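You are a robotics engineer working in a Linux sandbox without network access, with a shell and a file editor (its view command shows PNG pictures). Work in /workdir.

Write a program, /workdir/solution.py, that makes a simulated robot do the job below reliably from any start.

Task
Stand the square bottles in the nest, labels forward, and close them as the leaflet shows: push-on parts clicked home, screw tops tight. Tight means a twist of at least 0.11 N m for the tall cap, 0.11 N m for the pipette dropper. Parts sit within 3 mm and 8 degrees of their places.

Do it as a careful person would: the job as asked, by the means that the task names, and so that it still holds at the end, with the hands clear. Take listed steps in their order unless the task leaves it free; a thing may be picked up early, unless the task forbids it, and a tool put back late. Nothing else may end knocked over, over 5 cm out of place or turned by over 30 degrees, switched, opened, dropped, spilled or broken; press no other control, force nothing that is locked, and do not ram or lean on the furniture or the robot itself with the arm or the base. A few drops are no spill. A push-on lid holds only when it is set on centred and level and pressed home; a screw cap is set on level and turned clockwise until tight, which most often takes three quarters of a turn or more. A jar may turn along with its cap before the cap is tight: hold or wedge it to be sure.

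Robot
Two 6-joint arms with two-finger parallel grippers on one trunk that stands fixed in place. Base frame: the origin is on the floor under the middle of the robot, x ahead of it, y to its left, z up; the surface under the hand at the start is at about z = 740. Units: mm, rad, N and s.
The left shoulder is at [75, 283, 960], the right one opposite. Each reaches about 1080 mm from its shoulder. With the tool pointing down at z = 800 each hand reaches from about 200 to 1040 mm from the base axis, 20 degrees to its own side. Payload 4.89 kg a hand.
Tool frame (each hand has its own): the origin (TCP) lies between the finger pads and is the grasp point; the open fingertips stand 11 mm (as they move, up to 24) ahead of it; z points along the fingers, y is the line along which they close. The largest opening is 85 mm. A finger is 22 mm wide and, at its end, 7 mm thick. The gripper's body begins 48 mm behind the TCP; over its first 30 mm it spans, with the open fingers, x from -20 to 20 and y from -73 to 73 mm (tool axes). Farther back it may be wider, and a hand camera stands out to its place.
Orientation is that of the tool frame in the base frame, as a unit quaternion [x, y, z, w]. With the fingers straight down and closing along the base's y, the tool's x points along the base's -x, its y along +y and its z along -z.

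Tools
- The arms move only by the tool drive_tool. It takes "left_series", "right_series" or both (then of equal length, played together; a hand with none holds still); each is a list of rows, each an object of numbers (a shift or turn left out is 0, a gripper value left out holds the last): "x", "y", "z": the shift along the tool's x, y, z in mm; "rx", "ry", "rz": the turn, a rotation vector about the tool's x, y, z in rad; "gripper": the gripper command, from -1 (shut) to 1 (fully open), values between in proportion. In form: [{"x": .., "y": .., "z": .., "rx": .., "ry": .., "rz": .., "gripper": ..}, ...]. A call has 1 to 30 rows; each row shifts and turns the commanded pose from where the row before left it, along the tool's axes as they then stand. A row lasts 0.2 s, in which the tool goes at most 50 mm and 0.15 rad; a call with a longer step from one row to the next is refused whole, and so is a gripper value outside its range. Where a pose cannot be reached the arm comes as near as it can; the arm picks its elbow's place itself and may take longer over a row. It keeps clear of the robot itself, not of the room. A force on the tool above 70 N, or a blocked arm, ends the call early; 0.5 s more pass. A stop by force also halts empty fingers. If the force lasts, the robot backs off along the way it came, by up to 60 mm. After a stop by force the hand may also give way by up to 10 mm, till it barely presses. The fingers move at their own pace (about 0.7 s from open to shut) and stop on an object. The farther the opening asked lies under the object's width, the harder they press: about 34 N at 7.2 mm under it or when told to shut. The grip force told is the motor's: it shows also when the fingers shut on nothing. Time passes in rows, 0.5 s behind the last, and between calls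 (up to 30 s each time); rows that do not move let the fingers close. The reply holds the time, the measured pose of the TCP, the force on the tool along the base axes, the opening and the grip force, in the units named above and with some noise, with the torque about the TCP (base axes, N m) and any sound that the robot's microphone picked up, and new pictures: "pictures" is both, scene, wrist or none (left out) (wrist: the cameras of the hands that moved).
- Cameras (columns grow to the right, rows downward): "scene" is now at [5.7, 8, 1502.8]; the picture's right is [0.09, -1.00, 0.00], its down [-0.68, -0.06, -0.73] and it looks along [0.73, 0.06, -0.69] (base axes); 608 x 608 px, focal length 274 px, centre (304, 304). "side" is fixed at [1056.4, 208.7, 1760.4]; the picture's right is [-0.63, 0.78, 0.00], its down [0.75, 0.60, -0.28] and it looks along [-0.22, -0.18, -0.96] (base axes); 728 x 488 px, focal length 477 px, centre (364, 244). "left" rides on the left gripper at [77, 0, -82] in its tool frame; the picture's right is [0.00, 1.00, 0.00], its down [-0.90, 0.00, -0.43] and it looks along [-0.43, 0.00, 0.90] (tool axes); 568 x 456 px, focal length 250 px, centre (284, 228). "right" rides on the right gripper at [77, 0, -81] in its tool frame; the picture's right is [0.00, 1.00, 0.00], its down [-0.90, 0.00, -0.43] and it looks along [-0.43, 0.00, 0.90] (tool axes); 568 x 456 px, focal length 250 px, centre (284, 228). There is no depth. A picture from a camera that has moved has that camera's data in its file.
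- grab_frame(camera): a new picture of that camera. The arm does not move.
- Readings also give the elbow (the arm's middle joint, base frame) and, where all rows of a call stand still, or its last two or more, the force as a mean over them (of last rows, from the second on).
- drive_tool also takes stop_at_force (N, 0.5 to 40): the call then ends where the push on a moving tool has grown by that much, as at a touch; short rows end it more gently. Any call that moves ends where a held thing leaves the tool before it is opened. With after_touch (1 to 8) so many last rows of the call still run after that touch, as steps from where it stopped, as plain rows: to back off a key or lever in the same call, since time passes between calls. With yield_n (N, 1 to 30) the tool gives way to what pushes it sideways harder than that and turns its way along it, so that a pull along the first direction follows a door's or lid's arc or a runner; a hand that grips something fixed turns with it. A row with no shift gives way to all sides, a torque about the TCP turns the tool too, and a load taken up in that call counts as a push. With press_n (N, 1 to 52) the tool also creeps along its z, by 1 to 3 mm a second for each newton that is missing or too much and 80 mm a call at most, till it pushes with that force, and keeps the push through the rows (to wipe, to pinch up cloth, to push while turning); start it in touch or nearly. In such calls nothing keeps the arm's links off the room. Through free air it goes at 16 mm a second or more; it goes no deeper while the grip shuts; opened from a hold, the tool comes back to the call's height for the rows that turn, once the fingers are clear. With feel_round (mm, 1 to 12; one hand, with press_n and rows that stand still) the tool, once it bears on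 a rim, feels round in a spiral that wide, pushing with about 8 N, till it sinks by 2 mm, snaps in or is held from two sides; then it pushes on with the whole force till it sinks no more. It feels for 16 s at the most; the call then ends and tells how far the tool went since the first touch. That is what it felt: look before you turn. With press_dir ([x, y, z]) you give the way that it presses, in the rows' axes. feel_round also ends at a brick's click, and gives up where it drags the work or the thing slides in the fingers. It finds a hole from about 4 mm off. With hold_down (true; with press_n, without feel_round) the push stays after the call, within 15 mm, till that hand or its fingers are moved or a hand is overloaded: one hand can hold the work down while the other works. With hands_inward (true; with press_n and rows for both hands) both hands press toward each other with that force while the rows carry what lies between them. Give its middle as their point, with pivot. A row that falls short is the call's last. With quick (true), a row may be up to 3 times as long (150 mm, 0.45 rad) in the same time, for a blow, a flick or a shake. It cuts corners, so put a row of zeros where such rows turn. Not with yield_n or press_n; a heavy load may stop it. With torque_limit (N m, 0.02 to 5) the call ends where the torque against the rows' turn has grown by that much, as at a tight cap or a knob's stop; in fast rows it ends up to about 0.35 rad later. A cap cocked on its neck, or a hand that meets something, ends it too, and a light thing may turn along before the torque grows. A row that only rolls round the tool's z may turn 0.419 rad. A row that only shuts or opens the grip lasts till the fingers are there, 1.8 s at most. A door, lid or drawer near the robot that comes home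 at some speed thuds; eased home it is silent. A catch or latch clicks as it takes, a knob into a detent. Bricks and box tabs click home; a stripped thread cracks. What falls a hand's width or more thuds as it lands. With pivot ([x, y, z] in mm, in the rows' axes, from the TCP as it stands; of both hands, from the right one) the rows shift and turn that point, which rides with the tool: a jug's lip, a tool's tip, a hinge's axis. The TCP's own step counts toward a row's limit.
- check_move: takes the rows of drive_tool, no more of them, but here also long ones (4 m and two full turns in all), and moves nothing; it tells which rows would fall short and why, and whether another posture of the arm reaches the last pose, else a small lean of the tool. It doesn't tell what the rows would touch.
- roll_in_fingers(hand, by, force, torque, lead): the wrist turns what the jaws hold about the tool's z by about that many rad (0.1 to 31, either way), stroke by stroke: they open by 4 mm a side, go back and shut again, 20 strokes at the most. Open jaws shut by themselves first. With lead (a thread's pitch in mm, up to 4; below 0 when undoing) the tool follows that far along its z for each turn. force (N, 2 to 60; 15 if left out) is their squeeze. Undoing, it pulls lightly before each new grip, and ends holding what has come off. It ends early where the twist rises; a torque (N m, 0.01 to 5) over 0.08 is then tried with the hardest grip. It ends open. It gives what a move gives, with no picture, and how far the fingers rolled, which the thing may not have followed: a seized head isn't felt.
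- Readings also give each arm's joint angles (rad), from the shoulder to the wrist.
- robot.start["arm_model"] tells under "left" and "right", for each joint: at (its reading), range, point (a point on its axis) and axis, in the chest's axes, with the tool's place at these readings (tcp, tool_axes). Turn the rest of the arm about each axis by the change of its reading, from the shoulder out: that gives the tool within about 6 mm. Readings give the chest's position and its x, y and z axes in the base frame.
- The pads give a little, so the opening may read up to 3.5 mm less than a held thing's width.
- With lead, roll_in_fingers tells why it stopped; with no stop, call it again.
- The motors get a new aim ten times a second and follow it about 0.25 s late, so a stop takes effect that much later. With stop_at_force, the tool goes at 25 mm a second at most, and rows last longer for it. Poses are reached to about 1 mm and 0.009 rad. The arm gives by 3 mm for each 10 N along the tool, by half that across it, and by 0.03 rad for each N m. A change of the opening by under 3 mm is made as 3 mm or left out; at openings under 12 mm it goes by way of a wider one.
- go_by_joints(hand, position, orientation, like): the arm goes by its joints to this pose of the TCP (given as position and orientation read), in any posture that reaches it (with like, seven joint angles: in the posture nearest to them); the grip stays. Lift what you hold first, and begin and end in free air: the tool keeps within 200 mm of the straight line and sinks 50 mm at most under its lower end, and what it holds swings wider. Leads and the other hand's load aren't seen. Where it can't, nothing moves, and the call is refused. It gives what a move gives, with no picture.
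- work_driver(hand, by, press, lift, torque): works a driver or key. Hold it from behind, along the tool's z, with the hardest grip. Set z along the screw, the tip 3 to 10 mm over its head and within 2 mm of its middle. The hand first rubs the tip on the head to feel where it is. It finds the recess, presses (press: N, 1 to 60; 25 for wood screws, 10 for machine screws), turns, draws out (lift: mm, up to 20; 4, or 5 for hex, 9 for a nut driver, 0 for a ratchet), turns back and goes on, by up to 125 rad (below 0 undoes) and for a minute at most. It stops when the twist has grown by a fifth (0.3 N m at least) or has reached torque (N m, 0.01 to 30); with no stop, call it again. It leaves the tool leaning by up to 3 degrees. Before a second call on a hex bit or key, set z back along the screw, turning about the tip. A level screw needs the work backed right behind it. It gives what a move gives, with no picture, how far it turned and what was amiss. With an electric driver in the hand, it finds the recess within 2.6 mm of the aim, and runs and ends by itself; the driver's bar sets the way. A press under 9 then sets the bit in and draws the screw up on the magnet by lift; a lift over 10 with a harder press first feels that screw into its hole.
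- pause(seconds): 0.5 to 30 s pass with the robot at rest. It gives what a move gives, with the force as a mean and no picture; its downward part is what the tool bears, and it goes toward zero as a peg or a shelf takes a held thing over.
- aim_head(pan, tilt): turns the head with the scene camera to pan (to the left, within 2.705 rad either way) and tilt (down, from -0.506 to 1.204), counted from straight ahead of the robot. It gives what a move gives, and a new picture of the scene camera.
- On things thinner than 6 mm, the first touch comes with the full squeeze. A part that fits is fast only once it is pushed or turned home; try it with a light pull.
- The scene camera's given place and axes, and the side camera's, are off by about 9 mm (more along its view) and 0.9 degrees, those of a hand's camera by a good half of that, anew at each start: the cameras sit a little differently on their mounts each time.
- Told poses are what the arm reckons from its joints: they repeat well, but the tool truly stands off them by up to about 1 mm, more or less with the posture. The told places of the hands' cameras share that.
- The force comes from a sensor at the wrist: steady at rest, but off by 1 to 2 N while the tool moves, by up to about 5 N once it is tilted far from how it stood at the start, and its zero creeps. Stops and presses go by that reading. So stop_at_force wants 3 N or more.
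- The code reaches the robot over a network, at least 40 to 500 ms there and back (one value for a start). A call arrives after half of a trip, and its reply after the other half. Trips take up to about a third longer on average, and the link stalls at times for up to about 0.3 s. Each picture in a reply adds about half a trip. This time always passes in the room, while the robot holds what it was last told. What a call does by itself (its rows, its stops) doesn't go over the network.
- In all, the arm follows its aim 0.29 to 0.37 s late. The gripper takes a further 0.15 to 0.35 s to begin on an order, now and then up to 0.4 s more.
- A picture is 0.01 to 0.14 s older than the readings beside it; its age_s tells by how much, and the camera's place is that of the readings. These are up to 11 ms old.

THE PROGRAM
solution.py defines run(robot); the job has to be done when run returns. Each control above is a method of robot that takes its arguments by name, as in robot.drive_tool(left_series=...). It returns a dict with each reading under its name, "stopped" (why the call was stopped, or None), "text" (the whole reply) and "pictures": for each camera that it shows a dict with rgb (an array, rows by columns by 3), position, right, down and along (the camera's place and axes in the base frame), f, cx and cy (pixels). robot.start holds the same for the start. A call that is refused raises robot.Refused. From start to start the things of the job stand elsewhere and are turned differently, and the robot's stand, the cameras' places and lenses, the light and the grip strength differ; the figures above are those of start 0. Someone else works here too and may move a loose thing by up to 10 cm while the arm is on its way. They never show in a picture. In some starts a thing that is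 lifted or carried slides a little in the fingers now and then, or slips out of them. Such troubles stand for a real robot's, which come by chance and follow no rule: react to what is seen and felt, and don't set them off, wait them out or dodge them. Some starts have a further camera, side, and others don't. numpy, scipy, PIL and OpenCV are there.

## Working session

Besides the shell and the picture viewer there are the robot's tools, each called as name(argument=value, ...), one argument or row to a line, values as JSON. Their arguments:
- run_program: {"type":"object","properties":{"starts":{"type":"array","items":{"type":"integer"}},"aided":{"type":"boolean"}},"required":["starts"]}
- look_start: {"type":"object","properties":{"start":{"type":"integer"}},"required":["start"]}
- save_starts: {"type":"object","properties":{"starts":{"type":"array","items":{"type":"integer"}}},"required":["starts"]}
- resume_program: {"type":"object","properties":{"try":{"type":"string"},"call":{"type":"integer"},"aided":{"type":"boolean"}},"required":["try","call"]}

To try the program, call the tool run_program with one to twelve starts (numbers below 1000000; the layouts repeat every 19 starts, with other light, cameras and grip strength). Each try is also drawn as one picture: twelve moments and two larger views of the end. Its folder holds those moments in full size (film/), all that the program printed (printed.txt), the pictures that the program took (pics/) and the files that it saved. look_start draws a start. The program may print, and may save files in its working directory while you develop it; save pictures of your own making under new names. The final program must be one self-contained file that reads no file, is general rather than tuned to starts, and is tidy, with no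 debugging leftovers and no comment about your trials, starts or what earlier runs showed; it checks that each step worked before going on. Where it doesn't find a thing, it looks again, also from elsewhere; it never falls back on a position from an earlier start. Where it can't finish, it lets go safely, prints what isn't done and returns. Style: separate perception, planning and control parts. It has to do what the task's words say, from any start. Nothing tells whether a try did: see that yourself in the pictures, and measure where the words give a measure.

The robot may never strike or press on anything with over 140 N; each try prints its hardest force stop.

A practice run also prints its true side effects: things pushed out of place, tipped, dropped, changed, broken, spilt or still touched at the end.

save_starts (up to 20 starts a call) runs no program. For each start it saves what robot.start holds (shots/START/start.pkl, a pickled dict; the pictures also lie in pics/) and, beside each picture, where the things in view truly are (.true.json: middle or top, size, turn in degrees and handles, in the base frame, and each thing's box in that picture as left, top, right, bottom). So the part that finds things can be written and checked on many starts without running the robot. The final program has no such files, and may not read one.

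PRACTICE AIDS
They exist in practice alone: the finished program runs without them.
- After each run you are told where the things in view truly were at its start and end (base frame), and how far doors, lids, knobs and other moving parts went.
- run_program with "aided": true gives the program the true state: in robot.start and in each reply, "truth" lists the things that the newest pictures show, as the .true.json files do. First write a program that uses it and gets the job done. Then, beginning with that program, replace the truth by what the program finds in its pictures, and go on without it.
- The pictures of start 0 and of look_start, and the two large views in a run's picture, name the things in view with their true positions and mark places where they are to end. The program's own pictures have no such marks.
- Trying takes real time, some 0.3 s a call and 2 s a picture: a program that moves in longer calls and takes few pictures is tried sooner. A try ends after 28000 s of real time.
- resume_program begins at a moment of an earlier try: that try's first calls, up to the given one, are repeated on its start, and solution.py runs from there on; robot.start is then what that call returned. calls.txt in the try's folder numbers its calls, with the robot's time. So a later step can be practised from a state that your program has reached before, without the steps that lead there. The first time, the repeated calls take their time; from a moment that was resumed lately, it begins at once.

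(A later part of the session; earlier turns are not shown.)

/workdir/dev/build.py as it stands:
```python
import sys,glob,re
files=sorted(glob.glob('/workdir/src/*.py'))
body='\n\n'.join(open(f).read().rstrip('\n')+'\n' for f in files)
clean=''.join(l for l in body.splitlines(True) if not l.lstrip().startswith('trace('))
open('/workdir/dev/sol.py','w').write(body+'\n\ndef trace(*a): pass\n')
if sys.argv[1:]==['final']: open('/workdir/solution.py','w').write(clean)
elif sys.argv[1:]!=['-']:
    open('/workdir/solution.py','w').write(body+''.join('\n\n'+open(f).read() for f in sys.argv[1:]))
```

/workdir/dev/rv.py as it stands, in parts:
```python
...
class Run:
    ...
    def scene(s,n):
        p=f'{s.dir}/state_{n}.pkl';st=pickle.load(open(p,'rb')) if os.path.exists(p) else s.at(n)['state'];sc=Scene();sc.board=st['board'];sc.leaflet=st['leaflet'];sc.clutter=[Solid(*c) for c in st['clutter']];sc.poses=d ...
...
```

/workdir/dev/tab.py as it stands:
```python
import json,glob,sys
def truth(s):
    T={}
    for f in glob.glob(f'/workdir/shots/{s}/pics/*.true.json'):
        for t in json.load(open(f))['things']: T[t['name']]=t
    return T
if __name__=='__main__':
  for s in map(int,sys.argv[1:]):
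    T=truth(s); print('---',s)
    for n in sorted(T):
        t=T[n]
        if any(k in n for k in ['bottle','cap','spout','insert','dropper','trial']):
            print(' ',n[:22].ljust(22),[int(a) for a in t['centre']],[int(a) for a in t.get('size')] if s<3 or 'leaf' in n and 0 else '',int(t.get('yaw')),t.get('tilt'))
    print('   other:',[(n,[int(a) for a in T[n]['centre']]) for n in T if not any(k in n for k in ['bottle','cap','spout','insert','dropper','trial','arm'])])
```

```bash
cd /workdir && ls runs/022_start7 runs/022_start7/film | head -40; python3 dev/tab.py 7; python3 dev/tab.py 15; cat dev/hooks.py; cat dev/rv.py | head -60
```

```text
runs/022_start7:
calls.txt
film
film.png
log.txt
pics
printed.txt
solution.py
state_42.pkl
views.pkl

runs/022_start7/film:
00_0s.png
01_20s.png
02_56s.png
03_74s.png
04_106s.png
05_139s.png
06_167s.png
07_190s.png
08_284s.png
09_347s.png
10_400s.png
11_425s.png
--- 7
  amber square bottle    [718, -176, 791]  5 0
  blue square bottle     [797, -194, 791]  -97 0
  bottle nest            [690, -10, 766]  90 0
  closure trial board    [670, -10, 770]  90 0
  closure trial leaflet  [812, 241, 835]  170 91
  drip insert            [848, 42, 751]  25 70
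  dust cap               [520, 246, 748]  -87 90
  green square bottle    [595, -219, 791]  -8 0
  pour spout             [829, 93, 752]  -113 90
  tall cap               [679, 271, 764]  -69 0
   other: [('stapler', [690, 560, 916]), ('tape dispenser', [900, 550, 936]), ('marker pen', [450, 560, 909]), ('cheesecloth', [620, -509, 768]), ('PACKED stamp', [530, 780, 935])]
--- 15
  amber square bottle    [661, -451, 760]  -114 88
  blue square bottle     [791, -373, 791]  -130 0
  bottle nest            [690, -60, 766]  90 0
  closure trial board    [670, -60, 770]  90 0
  closure trial leaflet  [797, 211, 820]  -174 97
  green square bottle    [606, -313, 791]  -71 0
  pour spout             [897, -224, 753]  -31 90
  tall cap               [610, 210, 764]  60 0
   other: [('marker pen', [450, 510, 909]), ('stapler', [690, 510, 916]), ('cheesecloth', [619, -559, 767])]
import pickle,time,traceback,os
np.set_printoptions(suppress=True,precision=1,linewidth=200)
def log(*a):
    with open('log.txt','a') as f: print(f'#{JOB[0].rig.robot.n}',*a,file=f)
def extras(r):
    known=('time','left_','right_','chest','head','"','left joints','right joints','hardest','stops so far','picture','the picture')
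    return ' '.join(l for l in r['text'].split('\n') if l.strip() and not l.startswith(known)).replace("the force on the tool changed by as much as was asked; the commanded pose now lies on the row's line, as far along as the tool got",'touch')[:300]
class Spy:
    def __init__(s,r): s.r=r;s.start=r.start;s.Refused=r.Refused;s.n=0;s.T={};s.take(r.start)
    def take(s,rep):
        for t in rep.get('truth') or []: s.T[t['name'].replace(' square','')]=t
    def __getattr__(s,k):
        f=getattr(s.r,k)
        def g(**a):
            rep=f(**a);s.n+=1;s.take(rep);x=extras(rep)
            if x and k=='drive_tool' and not(x.endswith('touch') and x.startswith('stopped')) and x!='heard: snap': log('!!',x,*([(h[0],np.round(rep[h+'_joint angles'],3).tolist()) for h in HANDS if 'the '+h in x] if 'leant' in x else []))
            return rep
        return g
def say(rig,h,tag): log(f'{tag}: F',np.array(rig.reply[h+'_ft_force']),'w',rig.opening(h),'|',extras(rig.reply))
def state(job):
    sc=job.scene
    return dict(board=sc.board,leaflet=sc.leaflet,clutter=[(c.pose,c.half,c.corner) for c in sc.clutter],poses=dict(sc.poses),leads=job.observer.leads,aims=dict(job.rig._aims),lens={h:(l.mount,l.zoom,l.bias,l.cast) for h,l in job.rig.lenses.items()},open=dict(job.open_steps),more={k:getattr(job,k) for k in ('leaflet_home',) if hasattr(job,k)})
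def save(job): pickle.dump(state(job),open(f'state_{job.rig.robot.n}.pkl','wb'))
def restore(job,path):
    st=pickle.load(open(path,'rb'));sc=job.scene;sc.board=st['board'];sc.leaflet=st['leaflet'];sc.clutter=[Solid(*c) for c in st['clutter']];sc.poses=st['poses'];job.observer.leads=st['leads'];job.rig._aims=st['aims'];job.open_steps=st['open'];job.__dict__.update(st['more'])
    for h,l in st['lens'].items(): job.rig.lenses[h]=Lens(*l)
_view=Rig.view
def view_(rig,h):
    v=_view(rig,h)
    with open('views.pkl','ab') as f: pickle.dump(dict(n=rig.robot.n,hand=h,carrier=v.carrier,f=v.told_focal,screens=[(c.pose,c.half,c.corner) for c in v.screens],T=dict(rig.robot.T),state=state(JOB[0]),tools={k:rig.pose(k) for k in HANDS},openings={k:rig.opening(k) for k in HANDS}),f)
    return v
Rig.view=view_
def overlay(v,items,size=150,pad=1.7):
    sh,P=items[0];px=v.project(carry(P,sh.skin(200)[0]));c=(px.max(0)+px.min(0))/2;k=size/(pad*(px.max(0)-px.min(0)).max()+6)
    M=np.array([[k,0,size/2-k*c[0]],[0,k,size/2-k*c[1]]]);im=cv2.warpAffine(v.rgb,M,(size,size),flags=cv2.INTER_CUBIC)
    for (sh,P),col in zip(items,[(255,0,255),(0,255,255),(0,255,0)]*3):
        for p in v.project(carry(P,outline(v,sh,P,spacing=max(1,3/k))[0]))@M[:,:2].T+M[:,2]:
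            x,y=np.round(p).astype(int)
            if 0<=x<size and 0<=y<size: im[y,x]=col
    return im
def show(views,items,tag):
    os.makedirs('tiles',exist_ok=True)
    for i,v in enumerate(views):
        im=overlay(v,items);cv2.putText(im,f'{JOB[0].rig.robot.n} {tag}',(2,11),0,.38,(255,255,0));cv2.imwrite(f'tiles/{JOB[0].rig.robot.n:04d}_{i}.png',im[...,::-1])
JOB=[];T0=time.time()
def trace(tag,*a):
    job=JOB[0];rig=job.rig
    if tag=='plates': return
    if tag=='go': return a[1] or log('NO PATH',a[0])
    if tag=='begin': save(job);return log('BEGIN',a[0],'real %.0f cpu %.0f sim %.0f'%(time.time()-T0,time.process_time(),rig.reply['time']))
    if tag=='trouble': return log('TROUBLE',str(a[0])[:200],'@',[f.name for f in traceback.extract_tb(a[0].__traceback__)][1:])
    if tag=='leads':
        t=rig.robot.T.get(a[0]);return log('leads',a[0],*[f'{SHAPES[a[0]].middle(p).round()} {s:.2f}' for p,s in a[1][:3]],t and t['centre'] or '')
    if a and isinstance(a[0],str) and a[0] in HANDS: return say(rig,a[0],tag+' '+' '.join(map(str,a[1:])))
    if tag=='plan':
        p=a[1];return log('plan',p.hand,'final' if p.final else 'stage','lean %.0f'%angle_between(p.grasp[:3,2],-EZ),'waist',carry(inverse(p.grasp),SHAPES[a[0]].waist*EZ),'w %.0f/%.0f c%.0f'%(p.width,p.opening,p.cost),'goal',p.goal[:3,3].round(),'z',(p.goal@p.grasp)[:3,2])
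    if len(a)==5 and isinstance(a[1],list):
        name,views,P,sup,Q=a;sh=SHAPES.get(name,LEAFLET);t=rig.robot.T.get(name);show(views[-2:],[(sh,P)],f'{tag} {sup:.2f}')
        with open('fits.pkl','ab') as f: pickle.dump((rig.robot.n,tag,name,len(views),P,sup,Q),f)
        return log(f'{tag} {name[:5]} n{len(views)} s{sup:.2f} at',sh.middle(P),'tilt %.0f'%angle_between(P[:3,2],EZ),'d',sh.middle(P)-sh.middle(Q),'%.0f°'%angle_between(P[:3,2],Q[:3,2]),*(['err',sh.middle(P)-t['centre'],t['tilt']] if t else []))
    log(tag,*a)
def run(robot):
    job=Job(Spy(robot));JOB.append(job)
    if robot.start['time']>5:
        path,n=open('/workdir/dev/resume.txt').read().split();restore(job,f'/workdir/runs/{path}/state_{n}.pkl');job.rig.robot.n=int(n)
        job.observer.survey=lambda:None
    job.work();log('END real %.0f cpu %.0f'%(time.time()-T0,time.process_time()),job.open_steps)
import pickle,glob,time,sys,os
from sol import *
import sol
from data import overlay
np.set_printoptions(suppress=True,precision=2,linewidth=220)
def stream(p):
    out=[]
    with open(p,'rb') as f:
        while True:
            try: out.append(pickle.load(f))
            except EOFError: return out
class Run:
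    def __init__(s,name):
        s.name=name;s.dir=f'/workdir/runs/{name}';s.rec=stream(s.dir+'/views.pkl');s.start=int(name.split('start')[1])
        F=sorted([f for f in glob.glob(s.dir+'/pics/*.png') if not os.path.basename(f).startswith('000') and 'scene' not in f],key=lambda f:int(os.path.basename(f).split('_')[0]))
        for r,f in zip(s.rec,F): r['file']=f;assert r['hand'] in f,(r['n'],f)
        s.S=pickle.load(open(f'/workdir/shots/{s.start%19}/start.pkl','rb'));s.arms={h:Arm(h,s.S) for h in HANDS}
        s.lens={h:Lens(*l) for h,l in s.rec[-1]['state']['lens'].items()}
    def at(s,n): return [r for r in s.rec if r['n']<=n][-1]
    def view(s,r):
        v=View(dict(rgb=cv2.imread(r['file'])[...,::-1].copy(),f=r['f'],cx=284,cy=228),r['carrier'],s.lens[r['hand']],[Solid(*a) for a in r['screens']]);v.n=r['n'];v.rec=r;return v
    def views(s,a,b): return [s.view(r) for r in s.rec if a<=r['n']<=b]
    def scene(s,n):
        p=f'{s.dir}/state_{n}.pkl';st=pickle.load(open(p,'rb')) if os.path.exists(p) else s.at(n)['state'];sc=Scene();sc.board=st['board'];sc.leaflet=st['leaflet'];sc.clutter=[Solid(*c) for c in st['clutter']];sc.poses=dict(st['poses']);return sc
    def fits(s): return stream(s.dir+'/fits.pkl')
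    def first(s): return min(int(f.split('_')[-1][:-4]) for f in glob.glob(s.dir+'/state_*.pkl'))
def sheet(T,n,out='/workdir/pics/m1.png'):
    cv2.imwrite(out,np.vstack([np.hstack((T[i:i+n]+n*[0*T[0]])[:n]) for i in range(0,len(T),n)])[...,::-1])
def blame(arm,solids,tool,opening):
    q=arm.joints(tool[None])[0];c,r=arm.balls(q);hc,hr=hand_balls(round(opening));C=np.vstack([c[0],carry(tool,hc)]);Rr=np.r_[r+10,hr+4*(hr>5)]
    D=np.array([s.distance(C)-Rr for s in solids]);i,j=np.unravel_index(D.argmin(),D.shape);return round(D.min(),1),int(i),('link%d'%j if j<len(r) else 'hand%s'%hc[j-len(r)].round().tolist())
def arm_report(R,sc,h,tool):
    arm=R.arms[h];q=arm.joints(tool[None])[0];c,r=arm.balls(q);S=sc.obstacles();D=np.array([s.distance(c[0])-r for s in S])
    print('tool',tool[:3,3],tool[:3,2],'q',q)
    for i in np.argsort(D.min(1))[:2]: j=D[i].argmin();print(' solid',i,np.round(S[i].half),'ball',j,'gap %.1f'%D[i,j],c[0,j],round(r[j]))
```

View /workdir/runs/022_start15/film.png

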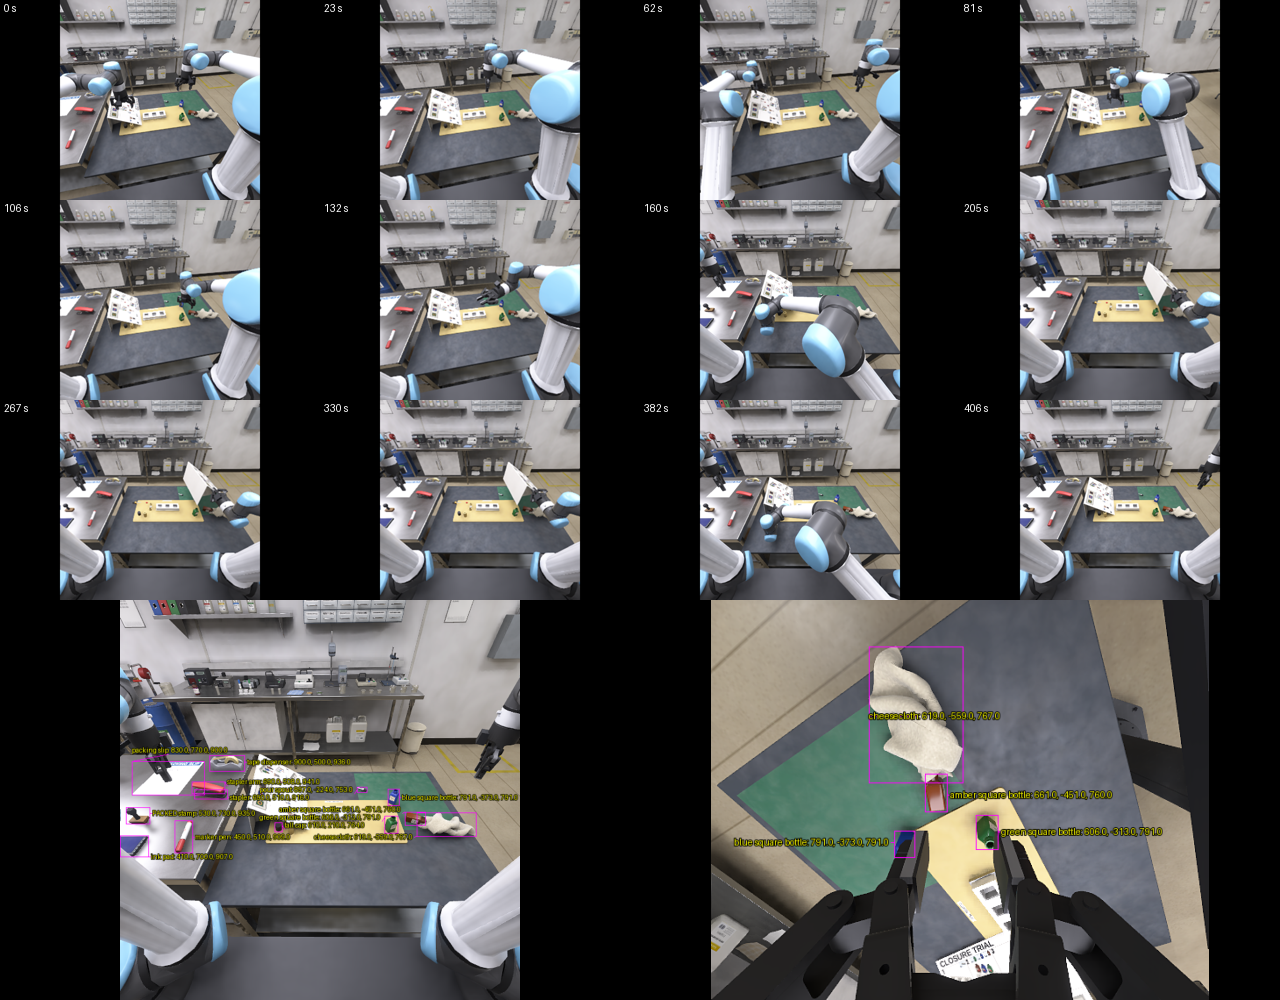

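```bash
cd /workdir && cat runs/022_start15/printed.txt | tail -30; cat runs/022_start7/printed.txt | tail; ls runs/022_start15/pics | tail -30
```

```text
040_right.json
040_right.png
042_right.json
042_right.png
045_right.json
045_right.png
047_right.json
047_right.png
050_right.json
050_right.png
054_right.json
054_right.png
067_scene.json
067_scene.png
069_scene.json
069_scene.png
071_scene.json
071_scene.png
075_scene.json
075_scene.png
080_scene.json
080_scene.png
085_scene.json
085_scene.png
090_scene.json
090_scene.png
095_scene.json
095_scene.png
104_scene.json
104_scene.png
```

```bash
cd /workdir && rm -f pics/m1.png && python3 -c "
import cv2,numpy as np,glob
T=[]
for r in ('022_start7','022_start15'):
    F=sorted(glob.glob(f'runs/{r}/pics/*_scene.png'))
    row=[]
    for f in (F[-4],F[-1]):
        im=cv2.imread(f)[230:400,130:380];row.append(cv2.resize(im,None,fx=2.6,fy=2.6,interpolation=cv2.INTER_CUBIC))
    T.append(np.hstack(row))
cv2.imwrite('pics/m1.png',np.vstack(T))
"; cd dev; python3 build.py - ; python3 -c "
from rv import *
for r in ('022_start7','022_start15'):
    R=Run(r);print(R.scene(42).leaflet)
"; ls ../runs/022_start15/pics/*true* | head -3; cat ../runs/022_start15/pics/095_scene.json | head -c 600
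```

```text
[[  0.15  -0.98  -0.09 811.32]
 [  0.85   0.18  -0.49 239.54]
 [  0.5    0.     0.87 854.29]
 [  0.     0.     0.     1.  ]]
[[ -0.09  -0.99   0.06 796.64]
 [  0.79  -0.1   -0.6  205.9 ]
 [  0.6   -0.     0.8  841.55]
 [  0.     0.     0.     1.  ]]
{"position": [6.1, 0.1, 1503.2], "right": [0.0008, -1.0, 0.0], "down": [-0.6819, -0.0006, -0.7314], "along": [0.7314, 0.0006, -0.6819], "f": 305.4, "cx": 304.0, "cy": 304.0, "age_s": 0.017}ls: cannot access '../runs/022_start15/pics/*true*': No such file or directory
```

View /workdir/pics/m1.png

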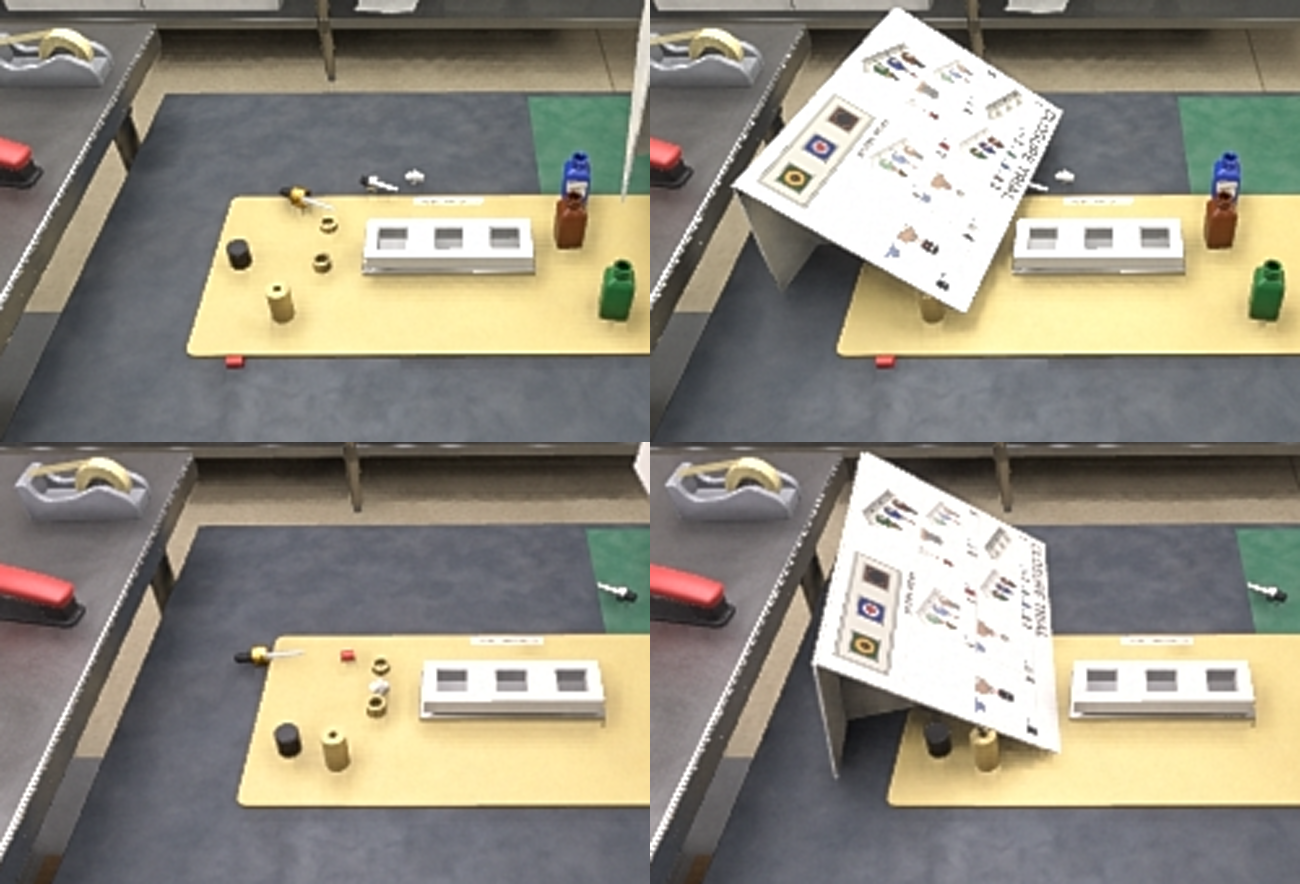

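```bash
cd /workdir && cat src/c1_camera.py src/c3_fitting.py; cat dev/build.py; cat dev/tr.sh
```

```text
# ======================================================================================================
# Perception: cameras and pictures
# ======================================================================================================

@dataclass
class Lens:
    """What is known of a camera."""
    mount: np.ndarray                   # its place on its carrier
    zoom: float = 1.0
    bias: np.ndarray = (0.0, 0.0, 0.0)  # of the carrier's told place
    cast: np.ndarray = 1.0              # the gain of each colour


def picture_pose(picture):
    """The told pose of the camera that took a picture."""
    u, _, v = np.linalg.svd(np.stack([picture["right"], picture["down"], picture["along"]], 1))
    return frame(u @ v, picture["position"])


def sample(image, pixels):
    """An image's values at an array of (column, row) places."""
    flat = pixels.reshape(-1, 2).astype(np.float32)
    rows = np.pad(flat, ((0, 256 - len(flat) % 256), (0, 0))).reshape(-1, 256, 2)
    values = np.concatenate([cv2.remap(image, rows[i:i + 30000], None, cv2.INTER_LINEAR,
                                       borderMode=cv2.BORDER_REPLICATE) for i in range(0, len(rows), 30000)])
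    return values.reshape((-1,) + image.shape[2:])[:len(flat)].reshape(pixels.shape[:-1] + image.shape[2:])


def paint_likelihoods(rgb):
    """How well each paint explains each of a list of colours."""
    red, green, blue = rgb.T
    total = red + green + blue + 30
    looks = 100 * np.stack([np.log(total / 30), (red - green) / total, (red + green - 2 * blue) / total], 1)
    result = 0
    for clusters in np.swapaxes(np.array(list(COLOURS.values()), np.float32), 0, 1):
        share, mean, spread = clusters[:, 0], clusters[:, 1::2], clusters[:, 2::2]
        squares = looks ** 2 @ spread.T ** -2 - 2 * looks @ (mean / spread ** 2).T + ((mean / spread) ** 2).sum(1)
        result = result + share / spread.prod(1) / np.square(np.square(np.square(1 + squares / 13)))
    return result


def colour_cast(views):
    """A camera's gain of each colour, from the hue that the grey table has in its views."""
    ratios = np.vstack([view.smooth[::7, ::7].reshape(-1, 3) for view in views]) / GROUND_COLOURS[1]
    ratios = ratios[np.abs(ratios.mean(1) - 1.15) < 0.4]
    hues, cast = ratios / ratios.mean(1, keepdims=True), np.ones(3, np.float32)
    for tolerance in (0.13, 0.07, 0.04):
        cast = np.median(np.vstack([hues[length(hues - cast) < tolerance], cast]), 0)
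    return cast


def exposed(image):
    """An image with its exposure set so that board, table and mat are as light as usual."""
    colours, gain = image[::9, ::9].reshape(-1, 3), 1.0
    for _ in range(3):
        chances = paint_likelihoods(colours / gain)[:, :len(GROUND_COLOURS)]
        ratios = colours.sum(1) / GROUND_COLOURS.sum(1)[chances.argmax(1)]
        gain = float(np.median(np.append(ratios[chances.max(1) > 2e-6], np.ones(40))))
    return image / gain


def paint_evidence(image):
    """For each pixel and paint, from 0 to 255: does the paint explain it better than the background near it does?"""
    chances = paint_likelihoods(exposed(image).reshape(-1, 3)).reshape(image.shape[:2] + (-1,))
    coarse = chances[2::4, 2::4]
    shares = cv2.GaussianBlur(coarse[..., :4] / (coarse.sum(-1, keepdims=True) + 1e-7), (0, 0), 8)
    background = np.einsum("ijk,ijk->ij", chances[..., :4], cv2.resize(shares, image.shape[1::-1]))
    background += chances @ np.full(len(PAINTS), 0.06, np.float32) + 1e-6
    return (255 * chances / (chances + background[..., None])).astype(np.uint8)


class View:
    """A picture with its camera, and the parts of the robot (in the carrier's frame) that hide things in it."""

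    def __init__(self, picture, carrier, lens, screens=()):
        self.rgb, self.carrier, self.lens, self.screens = picture["rgb"], carrier, lens, screens
        self.told_focal = picture["f"]
        self.centre = np.array([picture["cx"], picture["cy"]]) - 0.5
        self.size = np.array(self.rgb.shape[1::-1])
        self.smooth = cv2.GaussianBlur(self.rgb.astype(np.float32), (0, 0), 0.6)

    @cached_property
    def evidence(self):
        return np.ascontiguousarray(np.moveaxis(paint_evidence(self.smooth / self.lens.cast), 2, 0))

    def paint_at(self, pixels, paints):
        """The evidence, from 0 to 1, for the paints (given by their numbers) at the pixels."""
        result = np.zeros(pixels.shape[:-1])
        for paint in set(np.ravel(paints)) - {-1}:
            chosen = np.broadcast_to(np.equal(paints, paint), result.shape)
            result[chosen] = sample(self.evidence[paint], pixels[chosen]) / 255
        return result

    @property
    def tool(self):
        return shifted(self.carrier, self.lens.bias)

    @property
    def pose(self):
        return self.tool @ self.lens.mount

    @property
    def eye(self):
        return self.pose[:3, 3]

    @property
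    def focal(self):
        return self.told_focal * self.lens.zoom

    def project(self, points):
        pose = self.pose
        local = (points - pose[:3, 3]) @ pose[:3, :3]
        return np.clip(local[..., :2] / np.maximum(local[..., 2:], 1e-3) * self.focal, -9e3, 9e3) + self.centre

    def contains(self, pixels, border=3):
        return ((pixels >= border) & (pixels <= self.size - 1 - border)).all(-1)

    def on_level(self, pixels, z):
        """Where the rays through pixels meet a level plane."""
        flat = (np.asarray(pixels, float) - self.centre) / self.focal
        rays = np.concatenate([flat, np.ones_like(flat[..., :1])], -1) @ self.pose[:3, :3].T
        return self.eye + rays * (z - self.eye[2]) / np.minimum(rays[..., 2:], -1e-3)
# ======================================================================================================
# Perception: fitting the outlines of models to edges in pictures
# ======================================================================================================

def hidden(view, points, solids=()):
    """Whether the grippers or any of the solids stand between the points and the camera."""
    eye, to_tool = view.eye, inverse(view.tool)
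    result = np.zeros(len(points), bool)
    for group, pts, at in ((solids, points, eye), (view.screens, carry(to_tool, points), carry(to_tool, eye))):
        ways = unit(pts - at)
        for solid in group:
            to_solid, size = solid.pose[:3, 3] - at, sum(h * h for h in solid.half)
            near = np.flatnonzero(((ways @ to_solid) ** 2 > to_solid @ to_solid - size) & ~result)
            if len(near):
                result[near] = solid.blocks(pts[near], at)
    return result


def outline(view, shape, pose, solids=(), spacing=2.0):
    """Visible points of a shape's silhouette and paint borders.

    Gives the points in the shape's frame, their outward normals in the picture, the paints on their inner and outer
    side (-1 for whatever lies behind) and the share of a full sample that each stands for.
    """
    eye = carry(inverse(pose), view.eye)
    facing = (((eye - shape.face_centres) * shape.face_normals).sum(1) > 0)[shape.edge_faces]
    faces = np.where(facing[:, :1], shape.edge_faces, shape.edge_faces[:, ::-1])
    paints, rim = shape.face_paints[faces], facing[:, 0] != facing[:, 1]
    border = facing.all(1) & (paints[:, 0] != paints[:, 1]) & (paints[:, 1] >= 0)
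    ends = view.project(carry(pose, shape.edge_ends))
    spans = np.minimum(length(ends[:, 1] - ends[:, 0]), 700) / spacing
    counts = np.where((rim | border) & (paints[:, 0] >= 0) & (spans > 0.02), np.ceil(spans), 0).astype(int)
    edge = np.repeat(np.arange(len(counts)), counts)
    along = (np.arange(len(edge)) - (np.cumsum(counts) - counts)[edge] + 0.5) / counts[edge]
    tangent = shape.edge_ends[edge, 1] - shape.edge_ends[edge, 0]
    points = shape.edge_ends[edge, 0] + along[:, None] * tangent
    pixels = view.project(carry(pose, points))
    normals = unit((view.project(carry(pose, points + 0.1 * unit(tangent))) - pixels)[:, ::-1] * [1, -1])
    inner = view.project(carry(pose, points + 0.1 * unit(shape.face_centres[faces[edge, 0]] - points))) - pixels
    normals *= -np.sign((normals * inner).sum(1))[:, None]
    rays = points + np.geomspace(1, 70, 14)[:, None, None] * unit(eye - points)
    keep = view.contains(pixels, 5) & ~shape.holds(rays, 0.15).any(0)
    world, camera = carry(pose, points[keep]), view.pose
    aside = 2.5 * (normals[keep] @ camera[:3, :2].T) * length(world - view.eye)[:, None] / view.focal
    world = world + 3 * unit(view.eye - world)
    keep[keep] = ~hidden(view, np.vstack([world + aside, world - aside]), solids).reshape(2, -1).any(0)
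    paints = np.stack([paints[edge, 0], np.where(rim[edge], -1, paints[edge, 1])], 1)
    return points[keep], normals[keep], paints[keep], (spans[edge] / counts[edge])[keep]


class Edges:
    """The edges that a picture shows within some reach (in pixels) of a shape's outline."""

    STEP = 0.5

    def __init__(self, view, shape, pose, reach, solids=(), spacing=2.0):
        self.view = view
        self.points, self.normals, paints, self.shares = outline(view, shape, pose, solids, spacing)
        pixels = view.project(carry(pose, self.points))
        steps = np.arange(-reach - 2, reach + 2.01, self.STEP)
        lines = pixels[:, None] + steps[:, None] * self.normals[:, None]
        colours = sample(view.smooth, lines)
        slope = length(colours[:, 2:] - colours[:, :-2])
        before, here, after = slope[:, 2:-4], slope[:, 3:-3], slope[:, 4:-2]
        inner, outer = view.paint_at(lines, paints[:, :1]), view.paint_at(lines, paints[:, 1:])
        inner, outer = np.minimum(1.7 * inner, 1), np.minimum(1.7 * outer, 1)
        outer = np.where(paints[:, 1:] < 0, 1 - inner, outer)
        worth = (0.1 + 0.9 * inner[:, :-8]) * (0.1 + 0.9 * outer[:, 8:]) * here ** 2 / (here ** 2 + 7.0 ** 2)
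        worth *= (here >= before) & (here > after)
        best = (worth * np.sqrt(here) * np.exp(-0.5 * (steps[4:-4] / reach) ** 2)).argmax(1)
        at = np.arange(len(best)), best
        peak = 0.5 * (after[at] - before[at]) / np.maximum(2 * here[at] - before[at] - after[at], 1e-6)
        self.places = (pixels * self.normals).sum(1) + steps[4:-4][best] + self.STEP * np.clip(peak, -0.5, 0.5)
        self.worth = worth[at]

    def misfit(self, pose):
        """How far, in pixels, each edge lies outside the outline at this pose."""
        return self.places - (self.view.project(carry(pose, self.points)) * self.normals).sum(1)

    def support(self, pose, swell=0.0):
        """How well, from 0 to 1, each edge bears out the outline at this pose, swollen by some pixels."""
        return np.exp(-0.5 * ((self.misfit(pose) - swell) / 0.8) ** 2) * np.minimum(3 * self.worth, 1)


def improve(misfit, weights, values, spreads, scale, rounds=3):
    """Robust Gauss-Newton steps. The values are drawn toward zero, each as its spread allows."""
    spreads = np.asarray(spreads, float)
    for _ in range(rounds):
        errors = misfit(values)
        slopes = np.stack([(misfit(values + step) - errors) / 1e-3 for step in 1e-3 * np.eye(len(values))], 1)
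        robust = weights / (1 + (errors / scale) ** 2) ** 2
        normal = slopes.T @ (robust[:, None] * slopes) + np.diag(spreads ** -2)
        values = values - np.linalg.solve(normal, slopes.T @ (robust * errors) + values / spreads ** 2)
    return values


def nudged(pose, values, about, axes=np.eye(3)):
    """A pose shifted by three values (mm) along the axes and turned by three more (degrees) about a point."""
    rotation = Rotation.from_rotvec(axes @ np.radians(values[3:6])).as_matrix()
    return shifted(turned_about(pose, about, rotation), axes @ values[:3])


def fit_pose(views, shape, pose, spreads, reaches=(5, 3, 2), solids=(), axes=np.eye(3), spacing=2.0):
    """The pose at which the shape's outline fits the views, and the share of the outline that edges then bear out.

    The spreads tell how far the pose may be off along and about the axes.
    """
    about, values = shape.middle(pose), np.zeros(7)
    for reach in reaches:
        found = [Edges(view, shape, nudged(pose, values, about, axes), reach, solids, spacing) for view in views]
        shares, worth = np.concatenate([e.shares for e in found]), np.concatenate([e.worth for e in found])
        if shares.sum() < 5:
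            return pose, 0.0

        def misfit(v):
            moved = nudged(pose, v, about, axes)
            return np.concatenate([edges.misfit(moved) for edges in found]) - v[6]

        values = improve(misfit, 2 * shares * worth, values, [*spreads, 0.3], max(0.45 * reach, 0.9))
    pose = nudged(pose, values, about, axes)
    return pose, np.average(np.concatenate([edges.support(pose, values[6]) for edges in found]), weights=shares)


def weakest_support(views, shape, pose, solids):
    """The share of the outline that edges bear out on those two opposite sides where they do so least."""
    ways, borne_out, total = heading(np.arange(0, 180, 20)), 0.0, 1.0
    for view in views:
        edges = Edges(view, shape, pose, 2, solids)
        along = (edges.normals[:, ::-1] * [1, -1]) @ view.pose[:3, :2].T
        across = unit(np.cross(along, carry(pose, edges.points) - view.eye) * [1, 1, 0])
        weights = edges.shares * (ways @ across.T) ** 6
        borne_out, total = borne_out + weights @ edges.support(pose), total + weights.sum(1)
    return np.min(borne_out / total)


def calibrate(views, board, solids, reaches):
    """Adjusts the lens of one hand's views till the board and the nest fit in all of them; gives the board's pose."""
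    lens = views[0].lens
    offset = inverse(CAMERA_MOUNT) @ lens.mount
    values = np.concatenate([offset[:3, 3], np.degrees(turn_between(CAMERA_MOUNT, lens.mount)),
                             [100 * (lens.zoom - 1)], np.zeros(15)])
    spreads = [4, 4, 8, .6, .6, .6] + [.4] + [20, 20, 3, .03, .03, 3] + [3, 3, .05, .01, .01, 1] + [.3, .3, .3]

    def poses(v):
        lens.mount, lens.zoom = CAMERA_MOUNT @ nudged(np.eye(4), v[:6], np.zeros(3)), 1 + v[6] / 100
        moved = nudged(board, v[7:13], board[:3, 3])
        nest = nudged(moved @ NEST_ON_BOARD, v[13:19], board[:3, 3])
        return moved, nest, nest

    for reach in reaches:
        now = poses(values)
        with_nest = [*solids, NEST.solids[0].placed(now[1])]
        found = [(k, Edges(view, shape, now[k], reach, solids if shape is NEST else with_nest, 6)) for view in views
                 for k, shape in enumerate((BOARD_TOP, NEST, NEST_FOOT))]

        def misfit(v):
            moved = poses(v)
            return np.concatenate([edges.misfit(moved[k]) - v[19 + k] for k, edges in found])

        weights = np.concatenate([edges.shares * edges.worth for _, edges in found])
        values = improve(misfit, weights, values, spreads, max(0.4 * reach, 0.7))
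    return poses(values)[1] @ inverse(NEST_ON_BOARD)


def anchored(view, shape, pose, solids):
    """A copy of a view whose camera is shifted a little, so that a thing of known pose shows just where it should."""
    seen, _ = fit_pose([view], shape, pose, [1, 1, 0.1, 0.01, 0.01, 0.01], (3, 2), solids,
                       axes_from(shape.middle(pose) - view.eye, EX + 0.1 * EY))
    view = copy.copy(view)
    view.carrier = shifted(view.carrier, (pose - seen)[:3, 3])
    return view


def fit_held(views, shape, tool, pose, solids):
    """The pose of a thing between the pads, where it may have slid or swung, and the support for it."""
    across, pads = tool[:3, 1], carry(tool, 12 * EZ)

    def fit(start, reaches):
        return fit_pose(views, shape, start, [4, 1, 4, 3, 15, 3], reaches, solids, tool[:3, :3])

    def starts(swings, slides):
        return [shifted(turned_about(pose, pads, spin(across, swing)), tool[:3, :3] @ (x, 0, z))
                for swing, x, z in zip(*grid(swings, slides, slides))]

    best = max((fit(start, (7, 4, 2, 2)) for start in starts((0, -15, 15), [0])), key=SECOND)
    if best[1] < 0.5:
        rough = sorted((fit(start, (9, 5)) for start in starts(range(-80, 81, 20), (-9, 0, 9))), key=SECOND)
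        best = max([best] + [fit(start, (7, 4, 2, 2)) for start, _ in rough[-6:]], key=SECOND)
    return best
import sys,glob,re
files=sorted(glob.glob('/workdir/src/*.py'))
body='\n\n'.join(open(f).read().rstrip('\n')+'\n' for f in files)
clean=''.join(l for l in body.splitlines(True) if not l.lstrip().startswith('trace('))
open('/workdir/dev/sol.py','w').write(body+'\n\ndef trace(*a): pass\n')
if sys.argv[1:]==['final']: open('/workdir/solution.py','w').write(clean)
elif sys.argv[1:]!=['-']:
    open('/workdir/solution.py','w').write(body+''.join('\n\n'+open(f).read() for f in sys.argv[1:]))
for d in /workdir/runs/$1_start*; do echo "== $(basename $d) $(grep END $d/log.txt | cut -c1-40)"; grep -E "TROUBLE|NO PATH|!!" $d/log.txt | sed 's/stopped in row [0-9]* ([a-z]* hand): //; s/; the commanded pose.*@/ @/; s/stops so far: [0-9]*//' | grep -v 'first touch' | awk '{n=$1;$1="";if($0==p){c++}else{if(p!="")print "  " f p (c>1?" x" c:"");p=$0;c=1;f=n}}END{if(p!="")print "  " f p (c>1?" x" c:"")}' | cut -c1-140 | head -12; done
```

```bash
cd /workdir && cp -r src src_bak4 && cat dev/sub.py && grep -h "left the tool\|slipped" runs/0{19,20}_start*/log.txt | cut -c1-200 | head; grep -c . runs/020_start42/log.txt; bash dev/tr.sh 020
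```

```text
def sub(f,a,b):
    f='/workdir/src/'+f+'.py' if '/' not in f else f
    s=open(f).read();assert s.count(a)==1,(f,s.count(a),a);open(f,'w').write(s.replace(a,b))
#290 !! stopped in row 3 (right hand): the held thing left the tool; the commanded pose is now the measured one
#290 TROUBLE stopped in row 3 (right hand): the held thing left the tool; the commanded pose is now the measured one @ ['fit', 'press_home', 'line', 'follow']
#55 !! stopped in row 8 (right hand): the held thing left the tool; the commanded pose is now the measured one
#55 TROUBLE stopped in row 8 (right hand): the held thing left the tool; the commanded pose is now the measured one @ ['fit', 'set_in', '_carry_to', 'reach', 'go', 'follow']
#250 !! stopped in row 16 (right hand): the held thing left the tool; the commanded pose is now the measured one
#250 TROUBLE stopped in row 16 (right hand): the held thing left the tool; the commanded pose is now the measured one @ ['set_in', '_carry_to', 'reach', 'go', 'follow']
#110 !! stopped in row 8 (right hand): the held thing left the tool; the commanded pose is now the measured one
#110 TROUBLE stopped in row 8 (right hand): the held thing left the tool; the commanded pose is now the measured one @ ['set_in', '_carry_to', 'reach', 'go', 'follow']
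#111 !! stopped in row 14 (left hand): the held thing left the tool; the commanded pose is now the measured one
#111 TROUBLE stopped in row 14 (left hand): the held thing left the tool; the commanded pose is now the measured one @ ['set_in', '_carry_to', 'reach', 'go', 'follow']
119
== 020_start38 #372 END real 1250 cpu 68 {}
== 020_start41 #393 END real 1259 cpu 69 {}
  #250 !! the held thing left the tool; the commanded pose is now the measured one
  #250 TROUBLE the held thing left the tool @ ['set_in', '_carry_to', 'reach', 'go', 'follow']
  #350 TROUBLE it sits askew in the fingers @ ['set_in', '_replan']
== 020_start42 #323 END real 1068 cpu 59 {}
  #110 !! the held thing left the tool; the commanded pose is now the measured one
  #110 TROUBLE the held thing left the tool @ ['set_in', '_carry_to', 'reach', 'go', 'follow']
== 020_start44 #334 END real 1071 cpu 62 {}
== 020_start46 #329 END real 992 cpu 57 {}
== 020_start48 #343 END real 1101 cpu 67 {}
  #223 TROUBLE the fingers met something on the way in @ ['pick', '_close_in']
  #311 TROUBLE it is no longer where it was @ ['pick']
== 020_start49 #398 END real 1175 cpu 72 {}
  #67 TROUBLE it is no longer where it was @ ['pick']
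  #232 !! the right upper arm leant on something, up to 13 N touch
  #233 !! the right upper arm leant on something, up to 5 N
  #234 !! the right upper arm leant on something, up to 12 N
  #237 !! the right upper arm leant on something, up to 10 N
  #238 !! the right upper arm leant on something, up to 8 N
== 020_start50 #357 END real 1070 cpu 65 {}
  #77 TROUBLE it is no longer where it was @ ['pick']
== 020_start52 #404 END real 1238 cpu 65 {}
== 020_start54 #352 END real 1068 cpu 79 {'green bottle
  #54 NO PATH left
  #111 !! the held thing left the tool; the commanded pose is now the measured one
  #111 TROUBLE the held thing left the tool @ ['set_in', '_carry_to', 'reach', 'go', 'follow']
  #143 !! the right forearm leant on something, up to 74 N the arm was blocked (forearm on something outside); the commanded pose is now the
  #143 TROUBLE the arm was blocked (forearm on something outside) @ ['locate', 'inspect', 'another_view', 'look', '<genexpr>', 'go', 'follow
  #144 !! the right forearm leant on something, up to 75 N the arm was blocked (forearm on something outside); the commanded pose is now the
  #144 TROUBLE the arm was blocked (forearm on something outside) @ ['locate', 'inspect', 'another_view', 'look', '<genexpr>', 'go', 'follow
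  #145 !! the right forearm leant on something, up to 73 N the arm was blocked (forearm on something outside); the commanded pose is now the
  #145 TROUBLE the arm was blocked (forearm on something outside) @ ['locate', 'inspect', 'another_view', 'look', '<genexpr>', 'go', 'follow
  #146 !! the right forearm leant on something, up to 74 N the arm was blocked (forearm on something outside); the commanded pose is now the
  #146 TROUBLE the arm was blocked (forearm on something outside) @ ['locate', 'inspect', 'another_view', 'look', '<genexpr>', 'go', 'follow
  #147 !! the right forearm leant on something, up to 69 N the arm was blocked (forearm on something outside); the commanded pose is now the
== 020_start55 #402 END real 1317 cpu 91 {}
  #331 NO PATH left x2
  #331 TROUBLE there is no free path @ ['set_in', '_carry_to', 'reach']
  #346 !! the left forearm leant on something, up to 75 N the arm was blocked (forearm on something outside); the commanded pose is now the 
  #347 !!
  #347 TROUBLE the fingers met something on the way in @ ['pick', '_close_in']
  #348 !! x13
  #364 !! touch
  #365 !! x19
  #389 !! touch
  #391 !! x9
== 020_start56 #338 END real 1005 cpu 63 {}
  #305 TROUBLE it is no longer where it was @ ['pick']
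```

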